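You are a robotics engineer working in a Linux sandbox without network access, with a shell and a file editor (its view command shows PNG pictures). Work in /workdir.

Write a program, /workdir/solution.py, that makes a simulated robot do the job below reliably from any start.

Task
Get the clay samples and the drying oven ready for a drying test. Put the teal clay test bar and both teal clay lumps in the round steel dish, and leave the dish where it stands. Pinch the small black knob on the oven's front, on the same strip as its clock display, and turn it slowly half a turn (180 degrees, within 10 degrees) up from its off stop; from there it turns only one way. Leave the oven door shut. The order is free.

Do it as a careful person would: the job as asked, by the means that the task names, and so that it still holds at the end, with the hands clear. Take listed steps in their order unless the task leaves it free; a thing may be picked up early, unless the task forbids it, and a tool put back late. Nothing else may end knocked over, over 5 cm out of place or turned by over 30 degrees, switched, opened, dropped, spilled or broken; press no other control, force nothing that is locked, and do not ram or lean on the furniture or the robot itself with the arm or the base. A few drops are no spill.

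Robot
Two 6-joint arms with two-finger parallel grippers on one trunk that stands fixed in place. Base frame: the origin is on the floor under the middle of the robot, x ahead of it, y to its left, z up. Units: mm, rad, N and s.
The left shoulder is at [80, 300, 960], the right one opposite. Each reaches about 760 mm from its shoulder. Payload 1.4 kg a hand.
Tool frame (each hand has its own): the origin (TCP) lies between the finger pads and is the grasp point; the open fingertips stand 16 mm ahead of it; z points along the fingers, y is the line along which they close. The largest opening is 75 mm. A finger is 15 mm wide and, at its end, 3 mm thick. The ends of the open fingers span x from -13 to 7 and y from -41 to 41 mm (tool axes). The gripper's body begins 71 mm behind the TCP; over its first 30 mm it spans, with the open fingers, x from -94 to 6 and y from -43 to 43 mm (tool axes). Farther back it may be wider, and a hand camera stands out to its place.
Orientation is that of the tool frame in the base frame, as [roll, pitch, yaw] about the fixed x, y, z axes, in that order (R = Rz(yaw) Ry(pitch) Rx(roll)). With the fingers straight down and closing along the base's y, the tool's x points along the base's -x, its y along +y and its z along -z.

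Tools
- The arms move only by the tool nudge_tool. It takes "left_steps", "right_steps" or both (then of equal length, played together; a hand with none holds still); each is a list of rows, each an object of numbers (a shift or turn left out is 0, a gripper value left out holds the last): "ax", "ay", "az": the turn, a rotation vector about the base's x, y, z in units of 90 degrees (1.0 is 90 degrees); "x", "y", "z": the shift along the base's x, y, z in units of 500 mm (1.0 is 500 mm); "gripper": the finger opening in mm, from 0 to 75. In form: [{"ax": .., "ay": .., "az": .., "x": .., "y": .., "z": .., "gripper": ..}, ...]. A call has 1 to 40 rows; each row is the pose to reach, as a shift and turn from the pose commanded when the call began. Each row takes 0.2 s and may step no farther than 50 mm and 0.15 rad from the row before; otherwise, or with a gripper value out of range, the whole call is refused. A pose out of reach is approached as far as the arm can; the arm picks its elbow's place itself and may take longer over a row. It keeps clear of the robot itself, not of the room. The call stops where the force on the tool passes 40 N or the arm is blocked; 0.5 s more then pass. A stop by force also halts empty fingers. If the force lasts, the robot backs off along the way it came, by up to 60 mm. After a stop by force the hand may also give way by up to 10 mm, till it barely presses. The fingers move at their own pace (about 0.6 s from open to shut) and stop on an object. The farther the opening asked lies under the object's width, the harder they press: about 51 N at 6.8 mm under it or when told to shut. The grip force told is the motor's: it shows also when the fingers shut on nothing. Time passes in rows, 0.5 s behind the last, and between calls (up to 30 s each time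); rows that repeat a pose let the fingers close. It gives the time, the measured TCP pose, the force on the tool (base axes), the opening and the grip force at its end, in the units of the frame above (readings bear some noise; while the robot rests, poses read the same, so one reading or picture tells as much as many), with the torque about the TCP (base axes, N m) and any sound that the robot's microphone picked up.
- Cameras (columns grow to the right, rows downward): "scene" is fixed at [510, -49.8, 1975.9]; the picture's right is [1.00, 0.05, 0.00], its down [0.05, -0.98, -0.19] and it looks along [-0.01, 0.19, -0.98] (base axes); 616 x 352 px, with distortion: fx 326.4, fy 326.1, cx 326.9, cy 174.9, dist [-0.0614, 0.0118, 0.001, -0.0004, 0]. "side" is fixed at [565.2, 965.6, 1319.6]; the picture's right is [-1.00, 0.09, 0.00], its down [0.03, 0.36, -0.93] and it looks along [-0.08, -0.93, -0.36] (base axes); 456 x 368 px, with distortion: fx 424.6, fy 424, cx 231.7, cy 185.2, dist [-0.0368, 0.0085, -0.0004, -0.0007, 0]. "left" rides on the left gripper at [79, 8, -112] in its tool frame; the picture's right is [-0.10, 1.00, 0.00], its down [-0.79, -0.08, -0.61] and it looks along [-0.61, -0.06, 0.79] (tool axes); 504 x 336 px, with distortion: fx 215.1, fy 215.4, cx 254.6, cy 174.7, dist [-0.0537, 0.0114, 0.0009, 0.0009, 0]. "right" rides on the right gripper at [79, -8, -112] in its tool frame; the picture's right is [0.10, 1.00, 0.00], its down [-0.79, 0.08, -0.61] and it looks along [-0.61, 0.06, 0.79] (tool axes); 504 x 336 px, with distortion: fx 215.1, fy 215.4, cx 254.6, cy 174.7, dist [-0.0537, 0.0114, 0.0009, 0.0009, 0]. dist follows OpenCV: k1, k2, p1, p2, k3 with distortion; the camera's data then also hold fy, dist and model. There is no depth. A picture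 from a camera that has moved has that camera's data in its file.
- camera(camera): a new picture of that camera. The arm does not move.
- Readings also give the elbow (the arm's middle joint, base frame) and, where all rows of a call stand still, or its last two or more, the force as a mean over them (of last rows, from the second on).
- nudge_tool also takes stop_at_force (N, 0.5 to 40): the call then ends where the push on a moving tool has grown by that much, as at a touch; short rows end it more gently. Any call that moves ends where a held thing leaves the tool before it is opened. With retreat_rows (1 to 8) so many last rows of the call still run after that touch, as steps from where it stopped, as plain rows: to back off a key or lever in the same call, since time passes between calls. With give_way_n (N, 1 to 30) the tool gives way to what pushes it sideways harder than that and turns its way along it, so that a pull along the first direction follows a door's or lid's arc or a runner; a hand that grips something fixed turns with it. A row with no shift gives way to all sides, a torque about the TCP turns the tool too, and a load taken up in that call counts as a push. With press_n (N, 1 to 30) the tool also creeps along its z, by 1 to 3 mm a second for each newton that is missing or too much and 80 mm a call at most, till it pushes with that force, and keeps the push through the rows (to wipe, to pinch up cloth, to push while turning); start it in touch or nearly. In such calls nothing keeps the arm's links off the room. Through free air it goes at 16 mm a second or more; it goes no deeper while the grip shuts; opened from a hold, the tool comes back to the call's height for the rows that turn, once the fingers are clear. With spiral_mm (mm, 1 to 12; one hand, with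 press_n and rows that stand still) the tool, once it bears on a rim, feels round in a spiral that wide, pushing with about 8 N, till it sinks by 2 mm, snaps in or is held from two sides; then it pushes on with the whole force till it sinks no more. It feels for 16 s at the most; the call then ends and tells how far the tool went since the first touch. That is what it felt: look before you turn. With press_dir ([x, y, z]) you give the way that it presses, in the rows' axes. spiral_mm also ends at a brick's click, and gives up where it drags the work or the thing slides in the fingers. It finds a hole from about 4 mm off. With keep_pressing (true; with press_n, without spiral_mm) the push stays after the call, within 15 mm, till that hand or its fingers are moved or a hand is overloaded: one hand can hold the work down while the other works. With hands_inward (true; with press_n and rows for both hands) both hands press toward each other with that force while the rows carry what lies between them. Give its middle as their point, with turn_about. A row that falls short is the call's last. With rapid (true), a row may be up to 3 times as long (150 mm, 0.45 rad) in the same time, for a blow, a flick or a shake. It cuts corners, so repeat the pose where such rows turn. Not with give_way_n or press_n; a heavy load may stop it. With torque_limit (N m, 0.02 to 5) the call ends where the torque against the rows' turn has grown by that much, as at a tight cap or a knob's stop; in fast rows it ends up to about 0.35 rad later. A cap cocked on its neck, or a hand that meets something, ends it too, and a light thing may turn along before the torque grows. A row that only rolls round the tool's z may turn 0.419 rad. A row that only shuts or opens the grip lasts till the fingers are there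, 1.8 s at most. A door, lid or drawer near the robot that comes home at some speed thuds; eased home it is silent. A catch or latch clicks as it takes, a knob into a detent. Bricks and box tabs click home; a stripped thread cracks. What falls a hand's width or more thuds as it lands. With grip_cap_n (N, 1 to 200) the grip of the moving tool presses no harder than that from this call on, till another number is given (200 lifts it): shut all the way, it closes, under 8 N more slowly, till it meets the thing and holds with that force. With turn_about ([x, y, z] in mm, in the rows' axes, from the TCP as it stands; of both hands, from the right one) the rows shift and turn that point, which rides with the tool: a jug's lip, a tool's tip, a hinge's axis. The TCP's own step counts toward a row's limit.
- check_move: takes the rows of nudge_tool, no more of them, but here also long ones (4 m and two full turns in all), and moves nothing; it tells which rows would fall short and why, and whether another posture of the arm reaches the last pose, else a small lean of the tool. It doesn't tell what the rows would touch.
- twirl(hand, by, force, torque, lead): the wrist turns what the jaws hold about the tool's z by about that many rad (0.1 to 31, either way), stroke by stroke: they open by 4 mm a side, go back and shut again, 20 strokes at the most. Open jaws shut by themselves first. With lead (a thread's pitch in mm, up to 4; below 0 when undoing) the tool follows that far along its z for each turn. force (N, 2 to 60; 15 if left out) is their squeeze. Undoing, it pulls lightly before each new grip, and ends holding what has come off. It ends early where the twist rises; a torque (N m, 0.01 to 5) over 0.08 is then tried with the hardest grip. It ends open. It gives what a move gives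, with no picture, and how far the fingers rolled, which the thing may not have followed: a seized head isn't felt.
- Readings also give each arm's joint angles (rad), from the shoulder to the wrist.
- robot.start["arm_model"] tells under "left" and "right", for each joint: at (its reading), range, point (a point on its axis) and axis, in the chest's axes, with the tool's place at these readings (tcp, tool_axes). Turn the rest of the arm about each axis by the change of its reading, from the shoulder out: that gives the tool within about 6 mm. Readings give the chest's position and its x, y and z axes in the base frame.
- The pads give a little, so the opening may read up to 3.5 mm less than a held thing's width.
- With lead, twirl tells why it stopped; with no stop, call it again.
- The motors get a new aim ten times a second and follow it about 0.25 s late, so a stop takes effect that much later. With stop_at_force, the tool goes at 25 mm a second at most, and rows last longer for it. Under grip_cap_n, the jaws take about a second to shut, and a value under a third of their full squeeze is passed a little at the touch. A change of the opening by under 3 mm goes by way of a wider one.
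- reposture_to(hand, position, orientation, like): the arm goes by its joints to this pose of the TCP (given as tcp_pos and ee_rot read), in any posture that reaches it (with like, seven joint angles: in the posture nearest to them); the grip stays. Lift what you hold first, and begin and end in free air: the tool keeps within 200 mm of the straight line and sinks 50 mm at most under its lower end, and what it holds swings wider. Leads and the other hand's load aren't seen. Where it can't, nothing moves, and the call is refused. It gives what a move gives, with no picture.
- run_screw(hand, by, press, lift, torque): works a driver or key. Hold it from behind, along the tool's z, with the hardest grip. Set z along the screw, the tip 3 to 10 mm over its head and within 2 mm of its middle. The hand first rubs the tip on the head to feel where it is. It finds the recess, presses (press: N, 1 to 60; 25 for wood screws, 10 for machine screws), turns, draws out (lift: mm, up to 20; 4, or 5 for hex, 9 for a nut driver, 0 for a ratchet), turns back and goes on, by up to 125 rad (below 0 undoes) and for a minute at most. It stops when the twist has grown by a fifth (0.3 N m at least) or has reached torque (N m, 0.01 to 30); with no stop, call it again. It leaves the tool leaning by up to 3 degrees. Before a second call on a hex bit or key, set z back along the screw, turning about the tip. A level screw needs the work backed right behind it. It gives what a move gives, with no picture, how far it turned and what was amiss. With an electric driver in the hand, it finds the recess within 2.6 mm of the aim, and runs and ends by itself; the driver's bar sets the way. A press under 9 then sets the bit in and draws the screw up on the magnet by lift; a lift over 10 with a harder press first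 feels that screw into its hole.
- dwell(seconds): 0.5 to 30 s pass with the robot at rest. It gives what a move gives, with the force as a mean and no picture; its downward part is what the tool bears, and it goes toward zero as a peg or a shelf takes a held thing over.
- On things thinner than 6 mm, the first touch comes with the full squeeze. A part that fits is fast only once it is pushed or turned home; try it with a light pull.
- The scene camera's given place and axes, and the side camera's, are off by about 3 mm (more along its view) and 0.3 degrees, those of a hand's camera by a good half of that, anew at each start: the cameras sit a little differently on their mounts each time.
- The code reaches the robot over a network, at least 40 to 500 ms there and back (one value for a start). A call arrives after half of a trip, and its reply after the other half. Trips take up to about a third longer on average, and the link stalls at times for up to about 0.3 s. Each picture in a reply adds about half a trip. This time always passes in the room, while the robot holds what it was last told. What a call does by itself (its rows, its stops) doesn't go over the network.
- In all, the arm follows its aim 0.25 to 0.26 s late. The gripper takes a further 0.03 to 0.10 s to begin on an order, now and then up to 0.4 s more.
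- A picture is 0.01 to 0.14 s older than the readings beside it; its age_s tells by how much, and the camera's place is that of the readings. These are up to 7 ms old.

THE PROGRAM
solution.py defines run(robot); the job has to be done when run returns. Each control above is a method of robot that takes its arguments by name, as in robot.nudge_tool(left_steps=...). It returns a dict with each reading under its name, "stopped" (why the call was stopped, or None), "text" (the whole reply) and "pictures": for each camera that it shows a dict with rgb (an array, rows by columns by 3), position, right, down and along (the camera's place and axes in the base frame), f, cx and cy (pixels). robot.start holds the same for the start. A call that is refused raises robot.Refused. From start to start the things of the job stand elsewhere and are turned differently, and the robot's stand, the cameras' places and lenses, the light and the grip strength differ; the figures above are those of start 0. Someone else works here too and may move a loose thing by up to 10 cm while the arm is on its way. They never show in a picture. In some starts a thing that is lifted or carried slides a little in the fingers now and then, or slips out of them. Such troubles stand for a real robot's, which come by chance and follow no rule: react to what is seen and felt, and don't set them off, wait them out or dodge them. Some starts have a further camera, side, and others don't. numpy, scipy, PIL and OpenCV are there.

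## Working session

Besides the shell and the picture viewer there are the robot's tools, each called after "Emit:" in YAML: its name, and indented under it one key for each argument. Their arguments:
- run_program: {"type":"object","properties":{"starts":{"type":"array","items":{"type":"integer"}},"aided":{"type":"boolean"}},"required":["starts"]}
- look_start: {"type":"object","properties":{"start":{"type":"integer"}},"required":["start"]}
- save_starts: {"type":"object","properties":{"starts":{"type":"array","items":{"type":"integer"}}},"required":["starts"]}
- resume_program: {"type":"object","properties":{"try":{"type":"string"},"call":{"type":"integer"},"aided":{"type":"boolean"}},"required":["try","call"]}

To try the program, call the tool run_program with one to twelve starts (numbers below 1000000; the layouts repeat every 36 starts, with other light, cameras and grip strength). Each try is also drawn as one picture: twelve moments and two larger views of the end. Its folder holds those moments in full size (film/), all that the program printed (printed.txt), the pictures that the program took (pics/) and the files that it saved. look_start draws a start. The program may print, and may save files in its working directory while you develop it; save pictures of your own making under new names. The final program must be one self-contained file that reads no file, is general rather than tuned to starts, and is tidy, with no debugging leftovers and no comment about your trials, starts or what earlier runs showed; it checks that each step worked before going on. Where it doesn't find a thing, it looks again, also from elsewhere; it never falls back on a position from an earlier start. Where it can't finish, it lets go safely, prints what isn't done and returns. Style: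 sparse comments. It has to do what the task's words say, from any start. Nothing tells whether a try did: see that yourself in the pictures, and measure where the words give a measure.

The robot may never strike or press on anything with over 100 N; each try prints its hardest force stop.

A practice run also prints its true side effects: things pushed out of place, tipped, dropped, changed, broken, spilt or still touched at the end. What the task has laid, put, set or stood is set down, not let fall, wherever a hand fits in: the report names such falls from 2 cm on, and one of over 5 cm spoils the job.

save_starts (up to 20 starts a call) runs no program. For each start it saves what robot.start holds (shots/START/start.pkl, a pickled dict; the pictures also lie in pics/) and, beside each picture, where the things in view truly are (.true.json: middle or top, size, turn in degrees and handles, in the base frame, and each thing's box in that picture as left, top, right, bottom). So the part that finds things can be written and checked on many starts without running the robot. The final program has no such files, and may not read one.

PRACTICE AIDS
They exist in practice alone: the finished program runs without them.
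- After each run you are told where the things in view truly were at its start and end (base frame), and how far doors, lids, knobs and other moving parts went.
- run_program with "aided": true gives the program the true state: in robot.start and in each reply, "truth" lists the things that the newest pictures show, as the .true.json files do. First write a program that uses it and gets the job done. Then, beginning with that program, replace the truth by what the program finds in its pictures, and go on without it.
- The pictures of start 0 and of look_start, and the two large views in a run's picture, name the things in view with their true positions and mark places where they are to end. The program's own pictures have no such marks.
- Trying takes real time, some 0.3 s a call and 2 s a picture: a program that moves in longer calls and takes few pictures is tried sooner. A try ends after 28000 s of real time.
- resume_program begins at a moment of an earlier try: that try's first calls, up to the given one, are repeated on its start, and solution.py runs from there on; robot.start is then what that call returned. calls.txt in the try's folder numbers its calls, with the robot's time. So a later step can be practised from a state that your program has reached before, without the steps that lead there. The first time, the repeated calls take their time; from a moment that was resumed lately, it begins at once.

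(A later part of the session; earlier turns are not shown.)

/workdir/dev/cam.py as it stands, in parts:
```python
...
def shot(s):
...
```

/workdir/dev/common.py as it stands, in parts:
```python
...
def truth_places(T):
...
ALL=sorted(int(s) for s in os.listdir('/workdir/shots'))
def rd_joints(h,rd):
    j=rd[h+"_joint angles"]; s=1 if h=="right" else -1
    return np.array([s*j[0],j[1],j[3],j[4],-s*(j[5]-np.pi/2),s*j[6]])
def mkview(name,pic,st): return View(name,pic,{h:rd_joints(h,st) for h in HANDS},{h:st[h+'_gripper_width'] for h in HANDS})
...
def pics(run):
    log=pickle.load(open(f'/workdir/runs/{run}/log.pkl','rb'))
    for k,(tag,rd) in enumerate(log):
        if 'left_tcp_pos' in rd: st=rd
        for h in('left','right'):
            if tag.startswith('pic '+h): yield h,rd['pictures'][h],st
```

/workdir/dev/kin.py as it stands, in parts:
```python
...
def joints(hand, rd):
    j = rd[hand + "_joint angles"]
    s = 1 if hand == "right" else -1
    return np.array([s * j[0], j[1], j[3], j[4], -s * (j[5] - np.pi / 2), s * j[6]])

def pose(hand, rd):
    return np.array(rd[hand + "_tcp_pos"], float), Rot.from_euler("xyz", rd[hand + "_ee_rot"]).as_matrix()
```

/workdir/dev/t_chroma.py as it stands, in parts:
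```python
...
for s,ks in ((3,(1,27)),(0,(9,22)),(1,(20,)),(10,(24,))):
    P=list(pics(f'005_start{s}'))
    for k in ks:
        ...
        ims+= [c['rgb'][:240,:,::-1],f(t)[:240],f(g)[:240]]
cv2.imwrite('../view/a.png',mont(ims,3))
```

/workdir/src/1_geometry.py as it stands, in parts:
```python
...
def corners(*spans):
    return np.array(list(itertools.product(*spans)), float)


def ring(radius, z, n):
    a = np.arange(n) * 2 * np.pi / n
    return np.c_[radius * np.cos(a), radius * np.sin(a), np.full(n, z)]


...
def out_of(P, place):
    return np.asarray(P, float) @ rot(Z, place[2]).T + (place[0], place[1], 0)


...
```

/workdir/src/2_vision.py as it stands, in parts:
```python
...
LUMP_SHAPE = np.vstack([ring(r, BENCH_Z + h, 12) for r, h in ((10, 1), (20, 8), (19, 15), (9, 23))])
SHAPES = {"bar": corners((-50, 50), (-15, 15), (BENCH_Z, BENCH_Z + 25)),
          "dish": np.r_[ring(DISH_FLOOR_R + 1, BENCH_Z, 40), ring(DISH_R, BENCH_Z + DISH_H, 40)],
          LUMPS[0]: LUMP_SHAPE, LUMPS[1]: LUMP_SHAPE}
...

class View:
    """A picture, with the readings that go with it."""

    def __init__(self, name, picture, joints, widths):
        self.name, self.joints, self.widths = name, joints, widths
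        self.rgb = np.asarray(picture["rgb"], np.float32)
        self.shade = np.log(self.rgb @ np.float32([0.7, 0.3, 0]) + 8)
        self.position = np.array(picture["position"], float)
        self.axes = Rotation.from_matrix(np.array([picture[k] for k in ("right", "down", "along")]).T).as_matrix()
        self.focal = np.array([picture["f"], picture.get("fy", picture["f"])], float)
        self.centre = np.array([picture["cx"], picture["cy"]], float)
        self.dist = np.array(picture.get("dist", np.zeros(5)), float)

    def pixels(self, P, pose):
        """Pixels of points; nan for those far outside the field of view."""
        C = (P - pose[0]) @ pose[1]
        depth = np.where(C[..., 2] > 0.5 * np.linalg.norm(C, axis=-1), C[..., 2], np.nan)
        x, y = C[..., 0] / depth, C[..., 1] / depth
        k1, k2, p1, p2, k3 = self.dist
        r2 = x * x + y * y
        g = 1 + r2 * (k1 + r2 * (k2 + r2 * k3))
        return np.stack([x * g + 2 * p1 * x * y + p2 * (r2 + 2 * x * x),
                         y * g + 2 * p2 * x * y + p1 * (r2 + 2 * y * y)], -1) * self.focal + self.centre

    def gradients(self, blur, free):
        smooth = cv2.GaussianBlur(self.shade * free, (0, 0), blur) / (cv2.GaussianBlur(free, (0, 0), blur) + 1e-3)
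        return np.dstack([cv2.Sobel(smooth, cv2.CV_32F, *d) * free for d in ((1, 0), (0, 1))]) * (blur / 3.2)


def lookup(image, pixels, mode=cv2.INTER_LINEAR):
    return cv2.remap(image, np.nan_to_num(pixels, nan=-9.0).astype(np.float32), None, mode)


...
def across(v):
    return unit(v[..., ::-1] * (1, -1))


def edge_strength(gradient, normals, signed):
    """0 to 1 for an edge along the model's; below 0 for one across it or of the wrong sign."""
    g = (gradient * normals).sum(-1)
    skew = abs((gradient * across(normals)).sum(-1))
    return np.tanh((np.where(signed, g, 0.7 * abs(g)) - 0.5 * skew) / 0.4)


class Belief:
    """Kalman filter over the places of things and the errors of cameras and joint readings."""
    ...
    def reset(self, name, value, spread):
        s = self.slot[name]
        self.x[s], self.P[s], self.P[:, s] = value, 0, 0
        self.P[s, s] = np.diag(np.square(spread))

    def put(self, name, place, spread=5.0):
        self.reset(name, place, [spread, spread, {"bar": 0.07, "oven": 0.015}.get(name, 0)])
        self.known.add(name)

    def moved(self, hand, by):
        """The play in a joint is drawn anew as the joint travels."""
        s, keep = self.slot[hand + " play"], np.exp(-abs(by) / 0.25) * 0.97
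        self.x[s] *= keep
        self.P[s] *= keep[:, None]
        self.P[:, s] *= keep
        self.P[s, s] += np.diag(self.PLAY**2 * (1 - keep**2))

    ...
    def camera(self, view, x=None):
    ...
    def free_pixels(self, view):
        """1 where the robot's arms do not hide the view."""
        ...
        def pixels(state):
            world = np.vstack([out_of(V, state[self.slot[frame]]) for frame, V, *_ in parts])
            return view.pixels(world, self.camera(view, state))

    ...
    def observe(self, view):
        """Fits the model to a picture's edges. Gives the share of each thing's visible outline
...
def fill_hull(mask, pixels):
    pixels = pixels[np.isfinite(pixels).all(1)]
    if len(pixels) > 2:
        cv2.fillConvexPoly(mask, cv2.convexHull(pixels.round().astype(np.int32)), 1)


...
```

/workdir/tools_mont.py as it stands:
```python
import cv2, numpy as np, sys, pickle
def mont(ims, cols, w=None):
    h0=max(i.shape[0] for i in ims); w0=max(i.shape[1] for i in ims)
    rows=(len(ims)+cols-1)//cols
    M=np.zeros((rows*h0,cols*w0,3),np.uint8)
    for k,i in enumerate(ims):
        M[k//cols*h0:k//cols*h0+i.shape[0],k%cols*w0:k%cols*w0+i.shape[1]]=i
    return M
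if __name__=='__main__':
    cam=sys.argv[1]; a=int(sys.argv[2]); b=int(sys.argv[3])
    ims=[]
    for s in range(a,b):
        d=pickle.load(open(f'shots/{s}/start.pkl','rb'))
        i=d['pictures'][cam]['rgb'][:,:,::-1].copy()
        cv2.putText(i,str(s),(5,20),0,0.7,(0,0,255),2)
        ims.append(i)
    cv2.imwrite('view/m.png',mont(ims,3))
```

View /workdir/view/a.png

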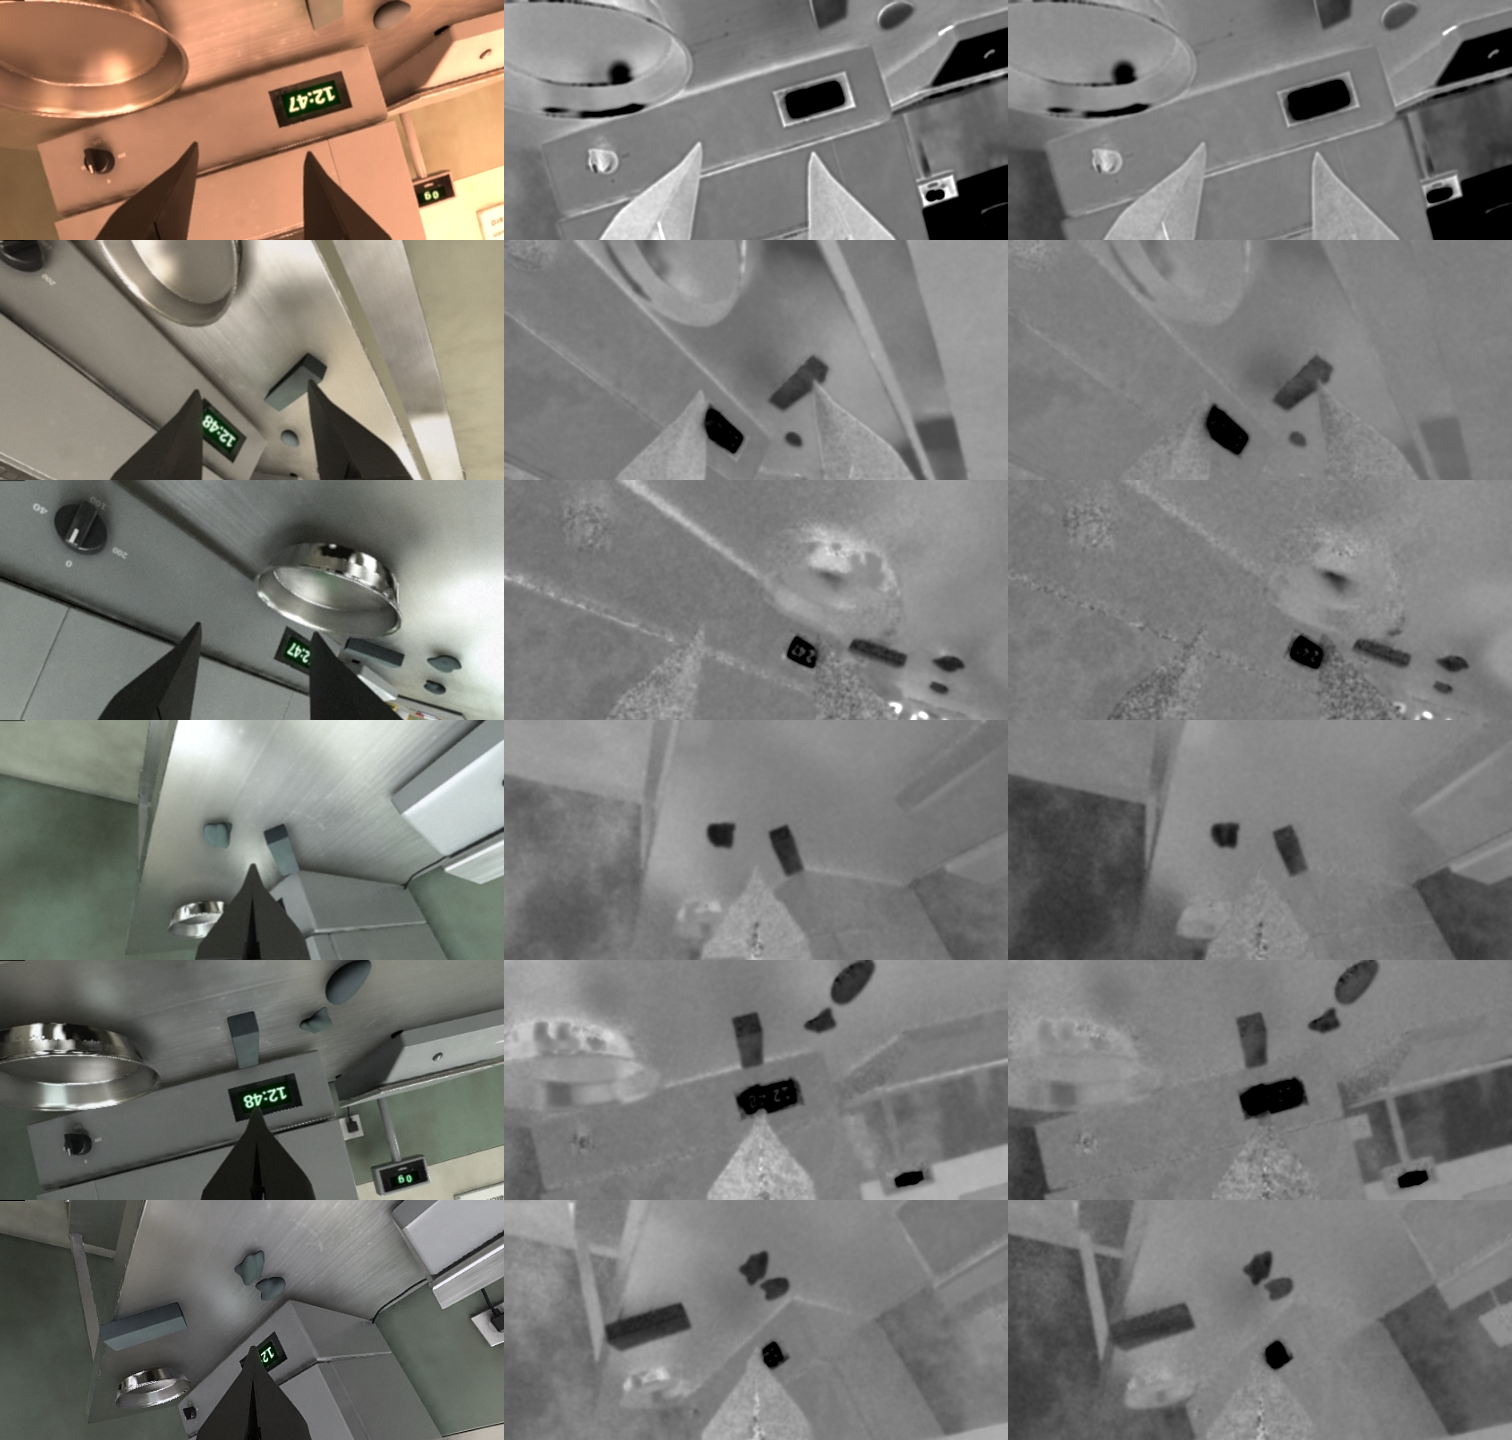

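```bash
cd /workdir && python3 - <<'E'
p='src/2_vision.py'; s=open(p).read()
s=s.replace('''        self.shade = np.log(self.rgb @ np.float32([0.7, 0.3, 0]) + 8)
''','''        self.grey = np.log(self.rgb @ np.float32([0.7, 0.3, 0]) + 8)
        self.teal = teal_tint(self.rgb)
        self.shade = self.grey - 3 * self.teal
''')
s=s.replace('''class View:''','''def teal_tint(rgb):
    """How much more teal each pixel is than the picture's greys."""
    smooth = cv2.GaussianBlur(rgb, (0, 0), 0.9)
    tint = np.log(smooth + 4) @ np.float32([-1, 0.5, 0.5])
    top = smooth.max(2)
    usual = np.percentile(tint[(top > np.percentile(top, 25)) & (top <= max(235, np.percentile(top, 50)))], 40)
    return np.clip(tint - np.float32(usual), 0, 0.16) * np.clip((245 - top) / 20, 0, 1) * np.clip(top / 30 - 0.4, 0, 1)


class View:''')
s+='''

class TopView:
    """A picture laid flat on a level plane over the bench, in the oven's frame."""

    STEP = 2.0

    def __init__(self, belief, view, height):
        self.view, self.oven, self.pose = view, belief["oven"], belief.camera(view)
        x, y = np.meshgrid(np.arange(BENCH_FRONT - 90, 260, self.STEP), np.arange(BENCH_END - 90, 900, self.STEP))
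        self.local = np.dstack([x, y, np.full_like(x, BENCH_Z + height)])
        self.world = out_of(self.local, self.oven)
        self.pixels = view.pixels(self.world, self.pose)
        hidden = 1 - belief.free_pixels(view)
        for box in (STRIP, DOOR, HANDLE, KNOB, SCALE):
            fill_hull(hidden, view.pixels(out_of(grid_points(box), self.oven), self.pose))
        ray = self.pose[0] - self.world
        self.seen = (lookup(1 - hidden, self.pixels) > 0.99) & (ray[..., 2] > 0.33 * np.linalg.norm(ray, axis=-1))
        self.on_bench = (x > BENCH_FRONT + 4) & (y > BENCH_END + 4)

    def covered(self, points):
        mask = np.zeros(self.view.shade.shape, np.float32)
        fill_hull(mask, self.view.pixels(points, self.pose))
        return lookup(mask, self.pixels) > 0.3

    def window(self, yaw=0.0, reach=80):
        x, y = np.meshgrid(*[np.arange(-reach, reach + 1, self.STEP)] * 2)
        return x * np.cos(yaw) + y * np.sin(yaw), y * np.cos(yaw) - x * np.sin(yaw)

    def place(self, index, yaw=0.0):
        return np.r_[self.world.reshape(-1, 3)[index, :2], yaw]


def grid_points(box):
    return corners(*[np.linspace(lo, hi, 12) for lo, hi in box])


def correlate(image, kernel):
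    return cv2.filter2D(image.astype(np.float32), -1, kernel.astype(np.float32), borderType=cv2.BORDER_CONSTANT)


def find_dish(belief, view):
    """The best ring of the rim's size, and how complete it is."""
    top = TopView(belief, view, DISH_H)
    flat = cv2.GaussianBlur(lookup(view.grey, top.pixels), (0, 0), 0.8)
    g = (cv2.Sobel(flat, cv2.CV_32F, 1, 0) + 1j * cv2.Sobel(flat, cv2.CV_32F, 0, 1)) / 8
    seen = cv2.erode(top.seen.astype(np.uint8), np.ones((3, 3), np.uint8))
    field = g * g / (abs(g) ** 2 + 0.03**2) * seen
    x, y = top.window(reach=90)
    r = np.hypot(x, y)
    rim = np.exp(-0.5 * ((r - DISH_R) / 3) ** 2)
    kernel = rim / rim.sum() * np.exp(2j * np.arctan2(y, x))
    score = correlate(field.real, kernel.real) + correlate(field.imag, kernel.imag)
    score *= top.on_bench / np.maximum(correlate(seen, abs(kernel)), 0.7)
    return score.max(), top.place(np.argmax(score))


def find_clay(belief, view):
    """Dark teal things on the bench and in the dish, as (score, is it the bar, place)."""
    top = TopView(belief, view, 13)
    valid = top.seen & top.on_bench
    if "dish" in belief.known:
        dish = belief["dish"]
        inside = top.covered(out_of(ring(DISH_FLOOR_R - 1, BENCH_Z + 8, 40), dish))
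        inside &= top.covered(out_of(ring(DISH_R - 4, BENCH_Z + DISH_H, 40), dish))
        valid = (valid & ~top.covered(out_of(SHAPES["dish"] * (1.05, 1.05, 1), dish))) | (top.seen & inside)
    flat, disc = lookup(view.shade, top.pixels), (np.hypot(*top.window(reach=36)) <= 36).astype(np.uint8)
    smooth = cv2.GaussianBlur(flat, (0, 0), 1.0)
    ground = cv2.erode(np.where(valid, cv2.dilate(np.where(valid, smooth, np.float32(0)), disc), np.float32(9)), disc)
    dark = np.clip((ground - flat - 0.12) / 0.4, 0, 1) * valid
    teal = lookup(view.teal, top.pixels) * valid

    def match(depth):
        core, edge = (depth < -2) / np.sum(depth < -2), ((depth > 7) & (depth < 15)) / np.sum((depth > 7) & (depth < 15))
        share = np.maximum(correlate(valid, core), 0.7)
        score = correlate(dark, core) / share - correlate(dark, edge) / np.maximum(correlate(valid, edge), 0.5)
        return score * np.clip(0.6 + correlate(teal, core) / share / 0.1, 0, 1)

    found = []
    yaws = rad(np.arange(0, 180, 7.5))
    bars = np.array([match(np.maximum(abs(x) - 50, abs(y) - 15)) for x, y in map(top.window, yaws)])
    k, index = divmod(np.argmax(bars), dark.size)
    if bars.max() > 0.62:
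        found.append((bars.max(), True, top.place(index, yaws[k] + top.oven[2])))
        valid = valid & ~top.covered(out_of(SHAPES["bar"] * (1.08, 1.2, 1), found[-1][2]))
        dark = dark * valid
    else:
        found.append((-bars.max(), True, top.place(index, yaws[k] + top.oven[2])))
    for _ in range(3):
        lumps = match(np.hypot(*top.window(reach=40)) - 18)
        found.append((lumps.max(), False, top.place(np.argmax(lumps))))
        valid = valid & ~top.covered(out_of(LUMP_SHAPE * (1.15, 1.15, 1), found[-1][2]))
        dark = dark * valid
    return found, dark, valid
'''
open(p,'w').write(s)
E
cd dev; cat > t_det.py <<'E'
from common import *
import time
ims=[]
for s in (list(map(int,sys.argv[1:])) or ALL):
    d,T=shot(s); W=truth_places(T); b=Belief(); v=mkview('scene',d['pictures']['scene'],d); t=time.time()
    b.put('oven',W['oven'],6); b.observe(v)
    sc,p=find_dish(b,v); out='%3d dish %.2f %4.1f'%(s,sc,np.linalg.norm((p-W['dish'])[:2]) if 'dish' in W else -1)
    b.put('dish',p)
    F,dark,valid=find_clay(b,v)
    for sc,bar,p in F:
        e=[np.linalg.norm((p-W[n])[:2]) for n in (('bar',) if bar else LUMPS) if n in W]
        out+=' | %s %.2f %5.1f'%('B' if bar else 'L',sc,min(e+[999]))
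    print(out,len(W),'%.1fs'%(time.time()-t))
    ims.append((valid*200*(1-dark)+30*(~valid)).astype(np.uint8)[...,None].repeat(3,2))
cv2.imwrite('../view/a.png',mont(ims[:12],6))
E
time python3 t_det.py > t_det.txt; cat t_det.txt
```

```text
  0 dish 0.74  5.1 | B 0.96   4.7 | L 1.00   2.6 | L 0.95   2.9 | L 0.36 522.0 5 1.1s
  1 dish 0.83  4.3 | B 0.99   4.8 | L 0.99   1.2 | L 0.97   1.6 | L 0.18  80.6 5 1.2s
  2 dish 0.68  2.2 | B 0.98   3.0 | L 0.99   5.0 | L 0.52 120.4 | L 0.21 384.6 5 1.0s
  3 dish 0.69  7.1 | B 1.00   3.9 | L 1.00   0.3 | L 0.99   3.5 | L 0.14 260.4 5 1.0s
  4 dish 0.58  9.1 | B 1.00   2.6 | L 1.00   1.9 | L 1.00   4.3 | L 0.17 313.3 5 1.0s
  5 dish 0.82  2.0 | B 1.00   4.4 | L 1.00   2.5 | L 0.98   5.4 | L 0.11 297.2 5 1.0s
  6 dish 0.82  2.2 | B 1.00   3.1 | L 1.00   2.7 | L 0.94   5.2 | L 0.14 271.4 5 1.0s
  7 dish 0.57  1.3 | B 0.98   3.8 | L 1.00   3.0 | L 0.96   5.2 | L 0.33 169.8 5 1.1s
  8 dish 0.70  6.2 | B 1.00   5.0 | L 1.00   4.2 | L 0.99   5.1 | L 0.10 358.7 5 1.1s
  9 dish 0.65  2.7 | B 1.00   0.5 | L 1.00   0.9 | L 0.99   0.2 | L 0.26 321.0 5 1.1s
 10 dish 0.83  0.6 | B 0.98   1.9 | L 0.98   3.4 | L 0.98   2.8 | L 0.32 118.8 5 1.0s
 11 dish 0.54  7.4 | B 1.00   2.4 | L 1.00   1.9 | L 0.99   3.9 | L 0.43 332.7 5 1.0s
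 12 dish 0.75  6.7 | B 1.00   6.6 | L 1.00   9.2 | L 0.99  10.6 | L 0.19 315.4 5 1.0s
 13 dish 0.59  4.9 | B 1.00   3.9 | L 1.00   2.8 | L 1.00   4.0 | L 0.11 278.8 5 1.0s
 14 dish 0.86  2.4 | B 1.00   3.9 | L 1.00   1.8 | L 0.98   4.7 | L 0.11 289.9 5 1.0s
 15 dish 0.70  1.8 | B 1.00   3.3 | L 0.99   4.7 | L 0.85  10.3 | L 0.39 215.2 5 1.1s
 16 dish 0.70  2.3 | B 1.00   2.1 | L 1.00   3.0 | L 0.99   4.5 | L 0.15  71.8 5 1.1s
 17 dish 0.58  3.1 | B 1.00   3.7 | L 1.00   3.0 | L 0.99   1.9 | L 0.17  95.0 5 1.1s
 18 dish 0.69  5.1 | B 0.99   0.3 | L 1.00   4.4 | L 0.99   4.5 | L 0.20 225.8 5 1.1s
 19 dish 0.79  3.2 | B 1.00   3.2 | L 1.00   2.6 | L 0.15  21.8 | L 0.14 346.2 5 1.1s
 20 dish 0.74  1.7 | B 1.00   5.9 | L 1.00   4.1 | L 0.99   6.5 | L 0.18 155.3 5 1.1s
 21 dish 0.62  6.9 | B 1.00   4.4 | L 1.00   3.6 | L 0.99   3.8 | L 0.20 386.9 5 1.1s
 22 dish 0.73  3.1 | B 1.00   1.8 | L 1.00   3.9 | L 0.96   3.6 | L 0.16 263.2 5 1.1s
 23 dish 0.81  2.7 | B 1.00   2.7 | L 1.00   2.3 | L 0.98   5.2 | L 0.15 148.5 5 1.0s
 24 dish 0.79  6.2 | B 1.00   5.4 | L 1.00   8.2 | L 1.00   4.4 | L 0.09 368.9 5 1.1s
 25 dish 0.72  2.8 | B 1.00   3.4 | L 1.00   4.0 | L 0.98   4.1 | L 0.18 299.5 5 1.1s
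 26 dish 0.72  3.1 | B 1.00   0.6 | L 1.00   3.4 | L 0.98   3.5 | L 0.16 272.2 5 1.0s
 27 dish 0.78  1.4 | B 0.98   3.8 | L 1.00   3.3 | L 0.99   5.9 | L 0.09 140.9 5 1.0s
 28 dish 0.58  3.6 | B 1.00   1.3 | L 1.00   1.2 | L 1.00   2.5 | L 0.11 157.7 5 1.0s
 29 dish 0.62  1.4 | B 1.00   1.6 | L 1.00   2.0 | L 0.07 365.5 | L 0.05 302.5 5 1.0s
 30 dish 0.54  1.3 | B 1.00   2.7 | L 1.00   1.1 | L 0.98   3.7 | L 0.10 310.7 5 1.0s
 31 dish 0.64  2.3 | B 1.00   4.4 | L 1.00   3.2 | L 0.99   3.2 | L 0.23 196.2 5 1.0s
 32 dish 0.80  4.4 | B 0.97   1.3 | L 0.98   1.6 | L 0.96   6.4 | L 0.08  64.6 5 1.0s
 33 dish 0.57  7.0 | B 1.00   5.2 | L 1.00   4.4 | L 0.97   6.2 | L 0.27 337.2 5 1.0s
 34 dish 0.83  1.2 | B 0.99   4.3 | L 1.00   4.9 | L 0.99   4.9 | L 0.14 166.6 5 1.1s
 35 dish 0.69  3.4 | B 1.00   2.2 | L 1.00   1.4 | L 1.00   4.4 | L 0.14 263.0 5 1.1s
 36 dish 0.71  0.8 | B 0.99   3.1 | L 0.99   4.8 | L 0.99   6.9 | L 0.14 459.9 5 1.1s
 37 dish 0.73  1.5 | B 1.00   2.4 | L 1.00   3.2 | L 0.98   1.1 | L 0.14 462.1 5 1.1s
 38 dish 0.74  2.6 | B 0.98   2.6 | L 1.00   2.6 | L 0.66  20.8 | L 0.24 248.9 5 1.0s
 39 dish 0.82  0.5 | B 0.97   3.0 | L 0.97   7.0 | L 0.96   7.8 | L 0.18 171.3 5 1.0s
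 40 dish 0.79  1.6 | B 1.00   3.9 | L 0.99   1.3 | L 0.98   3.3 | L 0.15 358.7 5 1.0s
 41 dish 0.76  1.6 | B 1.00   3.4 | L 1.00   3.6 | L 1.00   9.9 | L 0.22 439.0 5 1.0s
 42 dish 0.77  6.7 | B 1.00   5.5 | L 1.00   5.6 | L 0.73  11.2 | L 0.56  26.4 5 1.0s
 43 dish 0.84  2.4 | B 0.99   3.9 | L 1.00   3.8 | L 1.00   3.1 | L 0.09  69.3 5 1.1s
 44 dish 0.70  5.7 | B 1.00   3.2 | L 1.00   3.4 | L 0.99   1.8 | L 0.14 211.0 5 1.0s
 45 dish 0.78  2.9 | B 1.00   6.4 | L 1.00   4.0 | L 1.00   6.3 | L 0.23 477.4 5 1.0s
 46 dish 0.70  6.8 | B 1.00   2.9 | L 1.00   4.7 | L 0.99   6.5 | L 0.12 250.6 5 1.0s
 47 dish 0.65  4.0 | B 0.99   1.6 | L 0.99   5.4 | L 0.99   4.9 | L 0.13 296.5 5 1.1s
 48 dish 0.56 21.4 | B 1.00   3.2 | L 1.00   1.2 | L 0.88   1.3 | L 0.52  73.1 5 1.1s
 49 dish 0.63  6.8 | B 1.00   3.3 | L 1.00   6.5 | L 1.00   2.7 | L 0.11 287.7 5 1.1s
 50 dish 0.50 27.3 | B 1.00   2.9 | L 1.00   4.3 | L 0.98   4.1 | L 0.41 225.9 5 1.1s
 51 dish 0.73  4.0 | B 1.00   2.0 | L 1.00   8.2 | L 0.99   5.6 | L 0.10 323.5 5 1.1s
 52 dish 0.68  5.5 | B 1.00   6.2 | L 0.99   1.7 | L 0.98   3.4 | L 0.19 326.6 5 1.1s
 53 dish 0.73  3.2 | B 1.00   3.1 | L 0.99   1.5 | L 0.98   3.1 | L 0.12 206.4 5 1.0s
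 54 dish 0.77  1.4 | B 0.98   1.7 | L 1.00   2.8 | L 0.97   1.7 | L 0.23 271.9 5 1.1s
 55 dish 0.65  2.9 | B 0.98   2.9 | L 1.00   3.9 | L 0.84   6.3 | L 0.20 259.3 5 1.0s
 56 dish 0.66  4.0 | B 1.00   2.6 | L 1.00   2.8 | L 0.99   3.5 | L 0.11 399.4 5 1.0s
 57 dish 0.71  2.2 | B 1.00   1.3 | L 1.00   0.7 | L 1.00   3.1 | L 0.14 105.6 5 1.2s
 58 dish 0.69  3.2 | B 1.00   2.3 | L 0.99   1.1 | L 0.98   2.7 | L 0.09 227.1 5 1.1s
 59 dish 0.59  4.2 | B 1.00   1.3 | L 1.00   1.0 | L 0.98   1.4 | L 0.31 204.0 5 1.0s
 60 dish 0.81  5.3 | B 1.00   7.1 | L 1.00   7.1 | L 0.99  10.8 | L 0.14 435.2 5 1.0s
 61 dish 0.69  3.5 | B 1.00   5.7 | L 1.00   7.4 | L 0.97   6.8 | L 0.09 289.5 5 1.1s
 62 dish 0.53  3.4 | B 1.00   3.9 | L 1.00   0.3 | L 0.98   1.8 | L 0.27 245.5 5 1.1s
 63 dish 0.70  4.1 | B 1.00   3.0 | L 1.00   4.2 | L 0.99   4.3 | L 0.47 311.4 5 1.0s
 64 dish 0.65  3.2 | B 1.00   2.9 | L 1.00   3.8 | L 1.00   6.0 | L 0.23 328.8 5 1.0s
 65 dish 0.64  5.8 | B 1.00   1.1 | L 1.00   2.9 | L 0.11 491.5 | L 0.12 502.1 5 1.0s
 66 dish 0.73  3.6 | B 0.76   4.2 | L 0.99   3.5 | L 0.99   3.1 | L 0.18 334.8 5 1.0s
 67 dish 0.79  0.9 | B 1.00   2.3 | L 1.00   3.4 | L 0.99   3.0 | L 0.09 301.9 5 1.0s
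 68 dish 0.80  1.0 | B 0.94   2.1 | L 0.98   4.1 | L 0.92   7.4 | L 0.30 648.0 5 1.0s
 69 dish 0.51  4.0 | B 1.00   4.6 | L 1.00   2.7 | L 1.00   5.6 | L 0.14 325.7 5 1.1s
 70 dish 0.78  0.7 | B 1.00   1.6 | L 0.99   3.3 | L 0.99   4.5 | L 0.17 229.9 5 1.0s
 71 dish 0.67  1.8 | B 1.00   3.6 | L 1.00   2.7 | L 1.00   4.2 | L 0.14 510.4 5 1.0s
 74 dish 0.80  1.8 | B 1.00   4.1 | L 1.00   8.7 | L 1.00   3.0 | L 0.20 117.3 5 1.0s
 86 dish 0.73  3.2 | B 1.00   2.2 | L 1.00   0.7 | L 0.95   3.0 | L 0.18 234.9 5 1.0s
 88 dish 0.57  4.2 | B 0.93   2.6 | L 1.00   1.5 | L 0.99   0.8 | L 0.44 309.9 5 1.0s
102 dish 0.48  5.7 | B 1.00   6.0 | L 1.00   7.7 | L 0.97   4.9 | L 0.15 306.6 5 1.0s
110 dish 0.81  3.1 | B 1.00   3.9 | L 1.00   5.8 | L 0.99   1.9 | L 0.23 101.4 5 1.0s
138 dish 0.53  3.4 | B 0.65   5.5 | L 1.00   1.7 | L 0.99   4.7 | L 0.18 309.3 5 1.0s
146 dish 0.77  1.7 | B 1.00   1.7 | L 1.00   1.8 | L 0.99  10.4 | L 0.26 101.5 5 1.0s
182 dish 0.76  1.5 | B 0.99   0.8 | L 1.00   1.9 | L 0.74  14.2 | L 0.28 430.5 5 1.0s
real	1m26.325s
user	1m35.741s
sys	0m0.762s
```

```bash
cd /workdir/dev && cat > t_crop.py <<'E'
from common import *
ims=[]
for s in map(int,sys.argv[1:]):
    d,T=shot(s); W=truth_places(T); b=Belief(); v=mkview('scene',d['pictures']['scene'],d)
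    b.put('oven',W['oven'],6); b.observe(v)
    sc,p=find_dish(b,v); b.put('dish',p,8); sh=b.observe(v)
    print(s,sc,p-W['dish'],b['dish']-W['dish'],b['oven']-W['oven'],sh)
    c=v.pixels(np.r_[W['dish'][:2],920],b.camera(v))
    im=cv2.resize(cv2.getRectSubPix(v.rgb[:,:,::-1].astype(np.uint8),(90,90),tuple(c)),None,fx=4,fy=4,interpolation=cv2.INTER_CUBIC)
    for pl,col in ((b['dish'],(0,0,255)),):
      for u in v.pixels(out_of(SHAPES['dish'],pl),b.camera(v)): cv2.circle(im,tuple(((u-c+45)*4).astype(int).tolist()),1,col,-1)
    cv2.putText(im,str(s),(5,20),0,.6,(0,255,255),2); ims.append(im)
cv2.imwrite('../view/a.png',mont(ims,4))
E
python3 t_crop.py 48 50 102 138 62 69 11 4
```

```text
48 0.5630671 [13.98 16.24  0.  ] [5.19 6.95 0.  ] [ 1.92  2.39 -0.  ] {np.str_('oven'): np.float64(0.8482142857142857), np.str_('dish'): np.float64(0.48)}
50 0.50040555 [-27.13   3.11   0.  ] [-12.04   4.77   0.  ] [-5.97  2.91 -0.  ] {np.str_('oven'): np.float64(0.9508196721311475), np.str_('dish'): np.float64(0.9705882352941176)}
102 0.47898108 [3.13 4.82 0.  ] [ 1.96 10.91  0.  ] [2.39 4.94 0.  ] {np.str_('oven'): np.float64(1.0), np.str_('dish'): np.float64(0.75)}
138 0.53472924 [ 2.08 -2.72  0.  ] [-1.57  1.01  0.  ] [ 2.04 -2.12  0.  ] {np.str_('oven'): np.float64(0.9918032786885246), np.str_('dish'): np.float64(0.8235294117647058)}
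62 0.5287166 [ 1.96 -2.83  0.  ] [1.54 0.48 0.  ] [ 1.56 -2.17  0.  ] {np.str_('oven'): np.float64(0.9043478260869565), np.str_('dish'): np.float64(0.8205128205128205)}
69 0.51060766 [-3.51 -1.92  0.  ] [-6.67  2.4   0.  ] [-2.94 -1.17  0.  ] {np.str_('oven'): np.float64(0.9885057471264368), np.str_('dish'): np.float64(0.7741935483870968)}
11 0.5358015 [5.18 5.29 0.  ] [3.77 3.38 0.  ] [ 2.26 -0.62 -0.  ] {np.str_('oven'): np.float64(0.8850574712643678), np.str_('dish'): np.float64(0.8648648648648649)}
4 0.58358014 [-3.01  8.6   0.  ] [-2.27  6.19  0.  ] [-0.19  3.23  0.  ] {np.str_('oven'): np.float64(0.9557522123893806), np.str_('dish'): np.float64(0.9024390243902439)}
```

View /workdir/view/a.png

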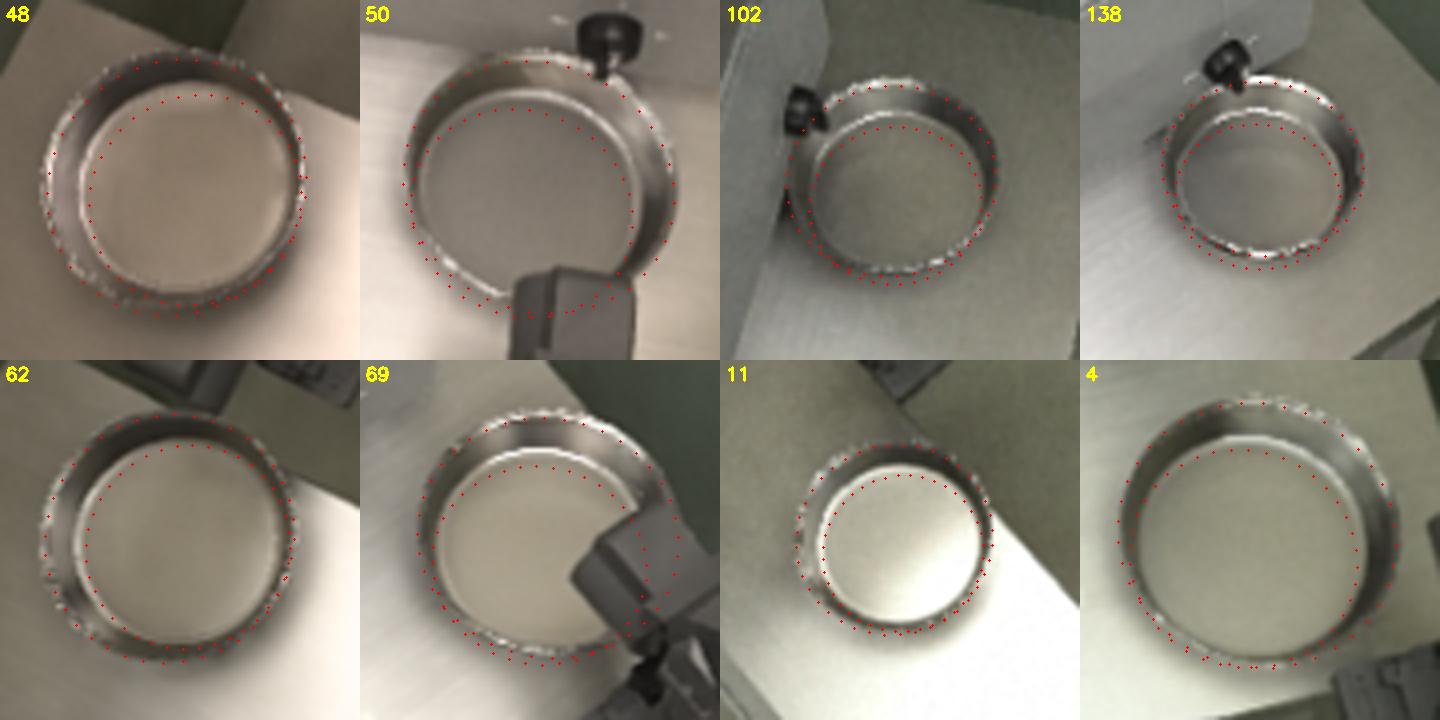

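```bash
cd /workdir/dev && cat > t_dish.py <<'E'
from common import *
ims=[];S=0;n=0
r,z=np.meshgrid(np.arange(58,82,1.),np.arange(896,950,2.))
a=np.arange(60)*np.pi/30
for s in (0,1,3,10):
    d,T=shot(s); W=truth_places(T); b=Belief()
    for nme in W: b.put(nme,W[nme],.1)
    b.reset('oven',W['oven'],[.1,.1,.0001])
    last={h:rd_joints(h,d) for h in HANDS}
    for h,c,st in pics(f'005_start{s}'):
        v=mkview(h,c,st); b.moved(h,v.joints[h]-last[h]); last[h]=v.joints[h]; b.observe(v)
        pose=b.camera(v); c0=v.pixels(np.r_[W['dish'][:2],920],pose)
        if not (np.isfinite(c0).all() and 60<c0[0]<440 and 30<c0[1]<200): continue
        P=np.stack([r.reshape(-1,1)*np.cos(a),r.reshape(-1,1)*np.sin(a),z.reshape(-1,1)+0*a],-1)+np.r_[W['dish'][:2],0]
        u=v.pixels(P,pose); nn=across(np.roll(u,-1,1)-np.roll(u,1,1))
        g=lookup(v.gradients(.7,b.free_pixels(v)),u); S=S+edge_strength(g*3,np.nan_to_num(nn),False).mean(1); n+=1
        dist=np.linalg.norm(pose[0]-np.r_[W['dish'][:2],920])
        if dist<260:
            im=cv2.resize(cv2.getRectSubPix(v.rgb[:,:,::-1].astype(np.uint8),(200,130),tuple(c0)),None,fx=2.5,fy=2.5,interpolation=cv2.INTER_CUBIC)
            for u in v.pixels(out_of(np.r_[ring(70,900,40),ring(74,942,40)],W['dish']),pose): cv2.circle(im,tuple(((u-c0+(100,65))*2.5).astype(int).tolist()),1,(0,0,255),-1)
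            ims.append(im)
print(n,len(ims)); print(r[0].astype(int)); 
for zz,row in zip(z[:,0],(S/n*100).reshape(r.shape).astype(int)): print(int(zz),' '.join('%3d'%x for x in row))
cv2.imwrite('../view/a.png',mont(ims[::max(1,len(ims)//9)][:9],3))
E
python3 t_dish.py; grep -A12 '"name": "round' ../shots/0/pics/*scene*.true.json | head -30
```

```text
/workdir/dev/t_dish.py:20: RuntimeWarning: invalid value encountered in cast
  for u in v.pixels(out_of(np.r_[ring(70,900,40),ring(74,942,40)],W['dish']),pose): cv2.circle(im,tuple(((u-c0+(100,65))*2.5).astype(int).tolist()),1,(0,0,255),-1)
Traceback (most recent call last):
  File "/workdir/dev/t_dish.py", line 20, in <module>
    for u in v.pixels(out_of(np.r_[ring(70,900,40),ring(74,942,40)],W['dish']),pose): cv2.circle(im,tuple(((u-c0+(100,65))*2.5).astype(int).tolist()),1,(0,0,255),-1)
                                                                                      ~~~~~~~~~~^^^^^^^^^^^^^^^^^^^^^^^^^^^^^^^^^^^^^^^^^^^^^^^^^^^^^^^^^^^^^^^^^^^^^
cv2.error: OpenCV(4.12.0) :-1: error: (-5:Bad argument) in function 'circle'
> Overload resolution failed:
>  - Can't parse 'center'. Sequence item with index 0 has a wrong type
>  - Can't parse 'center'. Sequence item with index 0 has a wrong type
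```

View /workdir/view/a.png

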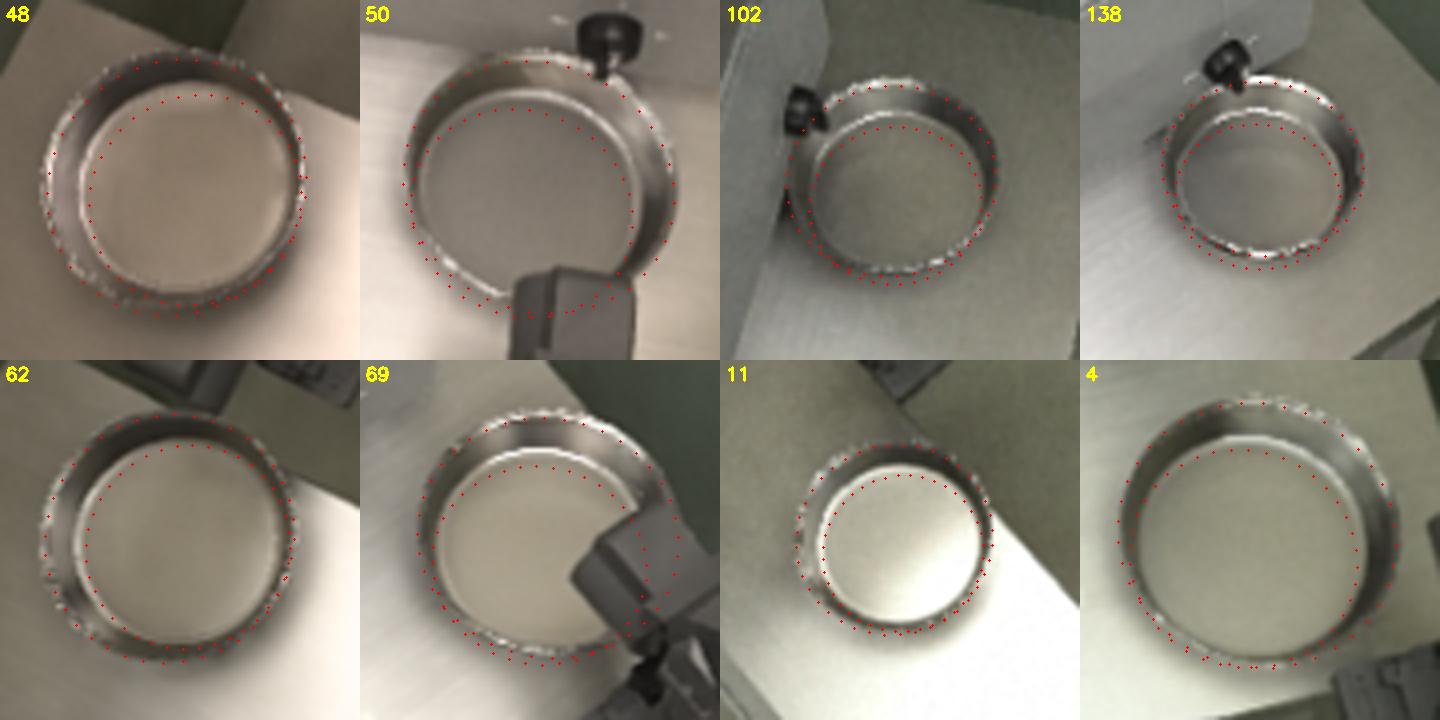

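```bash
cd /workdir/dev && sed -i "s/W\['dish'\]),pose): cv2.circle(im,tuple(((u-c0/W['dish']),pose): cv2.circle(im,tuple(((np.nan_to_num(u)-c0/" t_dish.py && python3 t_dish.py; python3 -c "
from common import *
print([t for t in shot(0)[1] if 'dish' in t['name'] or 'lump' in t['name']])"
```

```text
88 18
[58 59 60 61 62 63 64 65 66 67 68 69 70 71 72 73 74 75 76 77 78 79 80 81]
896  12  12  11  11  11  11  10  10  10  10   9   9   9   9   9   9   9   8   8   8   8   7   7   7
898  12  12  11  11  11  11  11  11  11  11  11  11  10  10  11  11  10  10  10  10  10  10  10  10
900  12  12  12  12  12  12  12  12  12  12  12  12  12  12  12  13  13  13  12  12  12  12  12  12
902  13  12  12  12  12  12  12  13  13  13  13  13  13  14  14  14  15  15  15  15  15  15  15  14
904  16  15  14  13  13  14  14  14  14  14  14  15  15  15  16  17  18  18  19  18  18  18  17  17
906  20  19  17  15  15  15  15  15  16  16  17  18  19  20  20  21  21  21  21  20  19  18  17  16
908  23  23  23  21  20  18  18  20  21  22  22  22  23  23  22  22  21  20  19  18  18  16  16  15
910  21  23  25  28  30  30  29  27  27  26  26  25  24  22  21  19  18  17  16  15  14  13  12  12
912  18  21  24  28  33  37  39  38  34  29  25  22  19  18  16  15  13  12  12  11  11  10  10  10
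914  18  22  27  30  32  34  34  33  30  25  21  18  16  14  13  12  11  11  10  10   9   9   8   8
916  24  25  25  24  23  20  17  16  16  17  17  16  15  14  13  12  11  10  10   9   8   8   8   7
918  19  16  14  11  10   9   9   9  10  12  12  12  12  12  12  11  10  10   9   8   8   8   7   7
920  10   9   8   8   8   7   7   6   7   7   8   8   8   8   8   9   8   8   8   8   7   6   6   6
922   8   8   8   7   7   6   5   5   5   5   5   5   5   4   5   5   5   6   6   6   6   6   5   5
924   7   7   6   5   5   4   4   4   4   4   5   4   3   3   2   2   2   3   3   4   4   5   5   5
926   7   6   5   4   3   3   3   3   3   3   4   4   3   2   2   1   1   1   2   2   3   4   4   5
928   7   6   5   4   3   2   2   2   3   3   3   4   4   3   2   2   1   2   2   3   3   4   5   7
930   8   7   6   5   4   3   3   2   2   3   3   3   4   4   4   4   4   4   5   6   7   8   9  10
932  10   9   9   8   7   7   6   6   5   5   5   4   6   8   9   9   9  10  11  12  12  12  12  13
934   9  10  11  12  12  12  12  12  12  13  13  13  13  14  16  16  16  15  15  14  14  14  13  13
936   9  10  11  13  15  17  18  20  21  22  23  25  25  25  23  21  20  18  16  14  12  12  12  12
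938  11  12  14  16  17  19  22  23  25  27  28  30  33  33  30  24  19  16  15  16  17  19  19  20
940  12  13  14  16  17  19  20  22  23  24  25  26  29  30  30  32  35  36  35  33  30  28  27  25
942  13  13  14  15  15  16  17  17  18  19  21  25  30  38  45  49  51  51  46  38  33  28  25  22
944  14  14  15  16  18  19  20  22  24  27  29  31  33  36  39  43  46  44  38  31  27  24  21  19
946  20  21  22  23  24  25  27  28  29  30  30  30  29  27  25  24  23  23  23  23  22  21  20  18
948  25  25  26  26  26  25  25  24  23  22  21  19  18  16  15  14  14  14  14  15  15  16  16  17
[{'name': 'steel parts dish', 'centre': [623.0, 13.0, 921.0], 'size': [150.0, 146.0, 42.0], 'yaw': -36.0, 'tilt': 0, 'foot_top_z': [900.0, 942.0], 'box': [407, 333, 520, 353]}, {'name': 'clay lump', 'centre': [560.0, 253.0, 909.0], 'size': [45.0, 38.0, 28.0], 'yaw': -79.0, 'tilt': 22, 'foot_top_z': [886.0, 932.0]}, {'name': 'clay lump', 'centre': [607.0, 454.0, 910.0], 'size': [45.0, 38.0, 28.0], 'yaw': 19.0, 'tilt': 26, 'foot_top_z': [888.0, 932.0]}]
```

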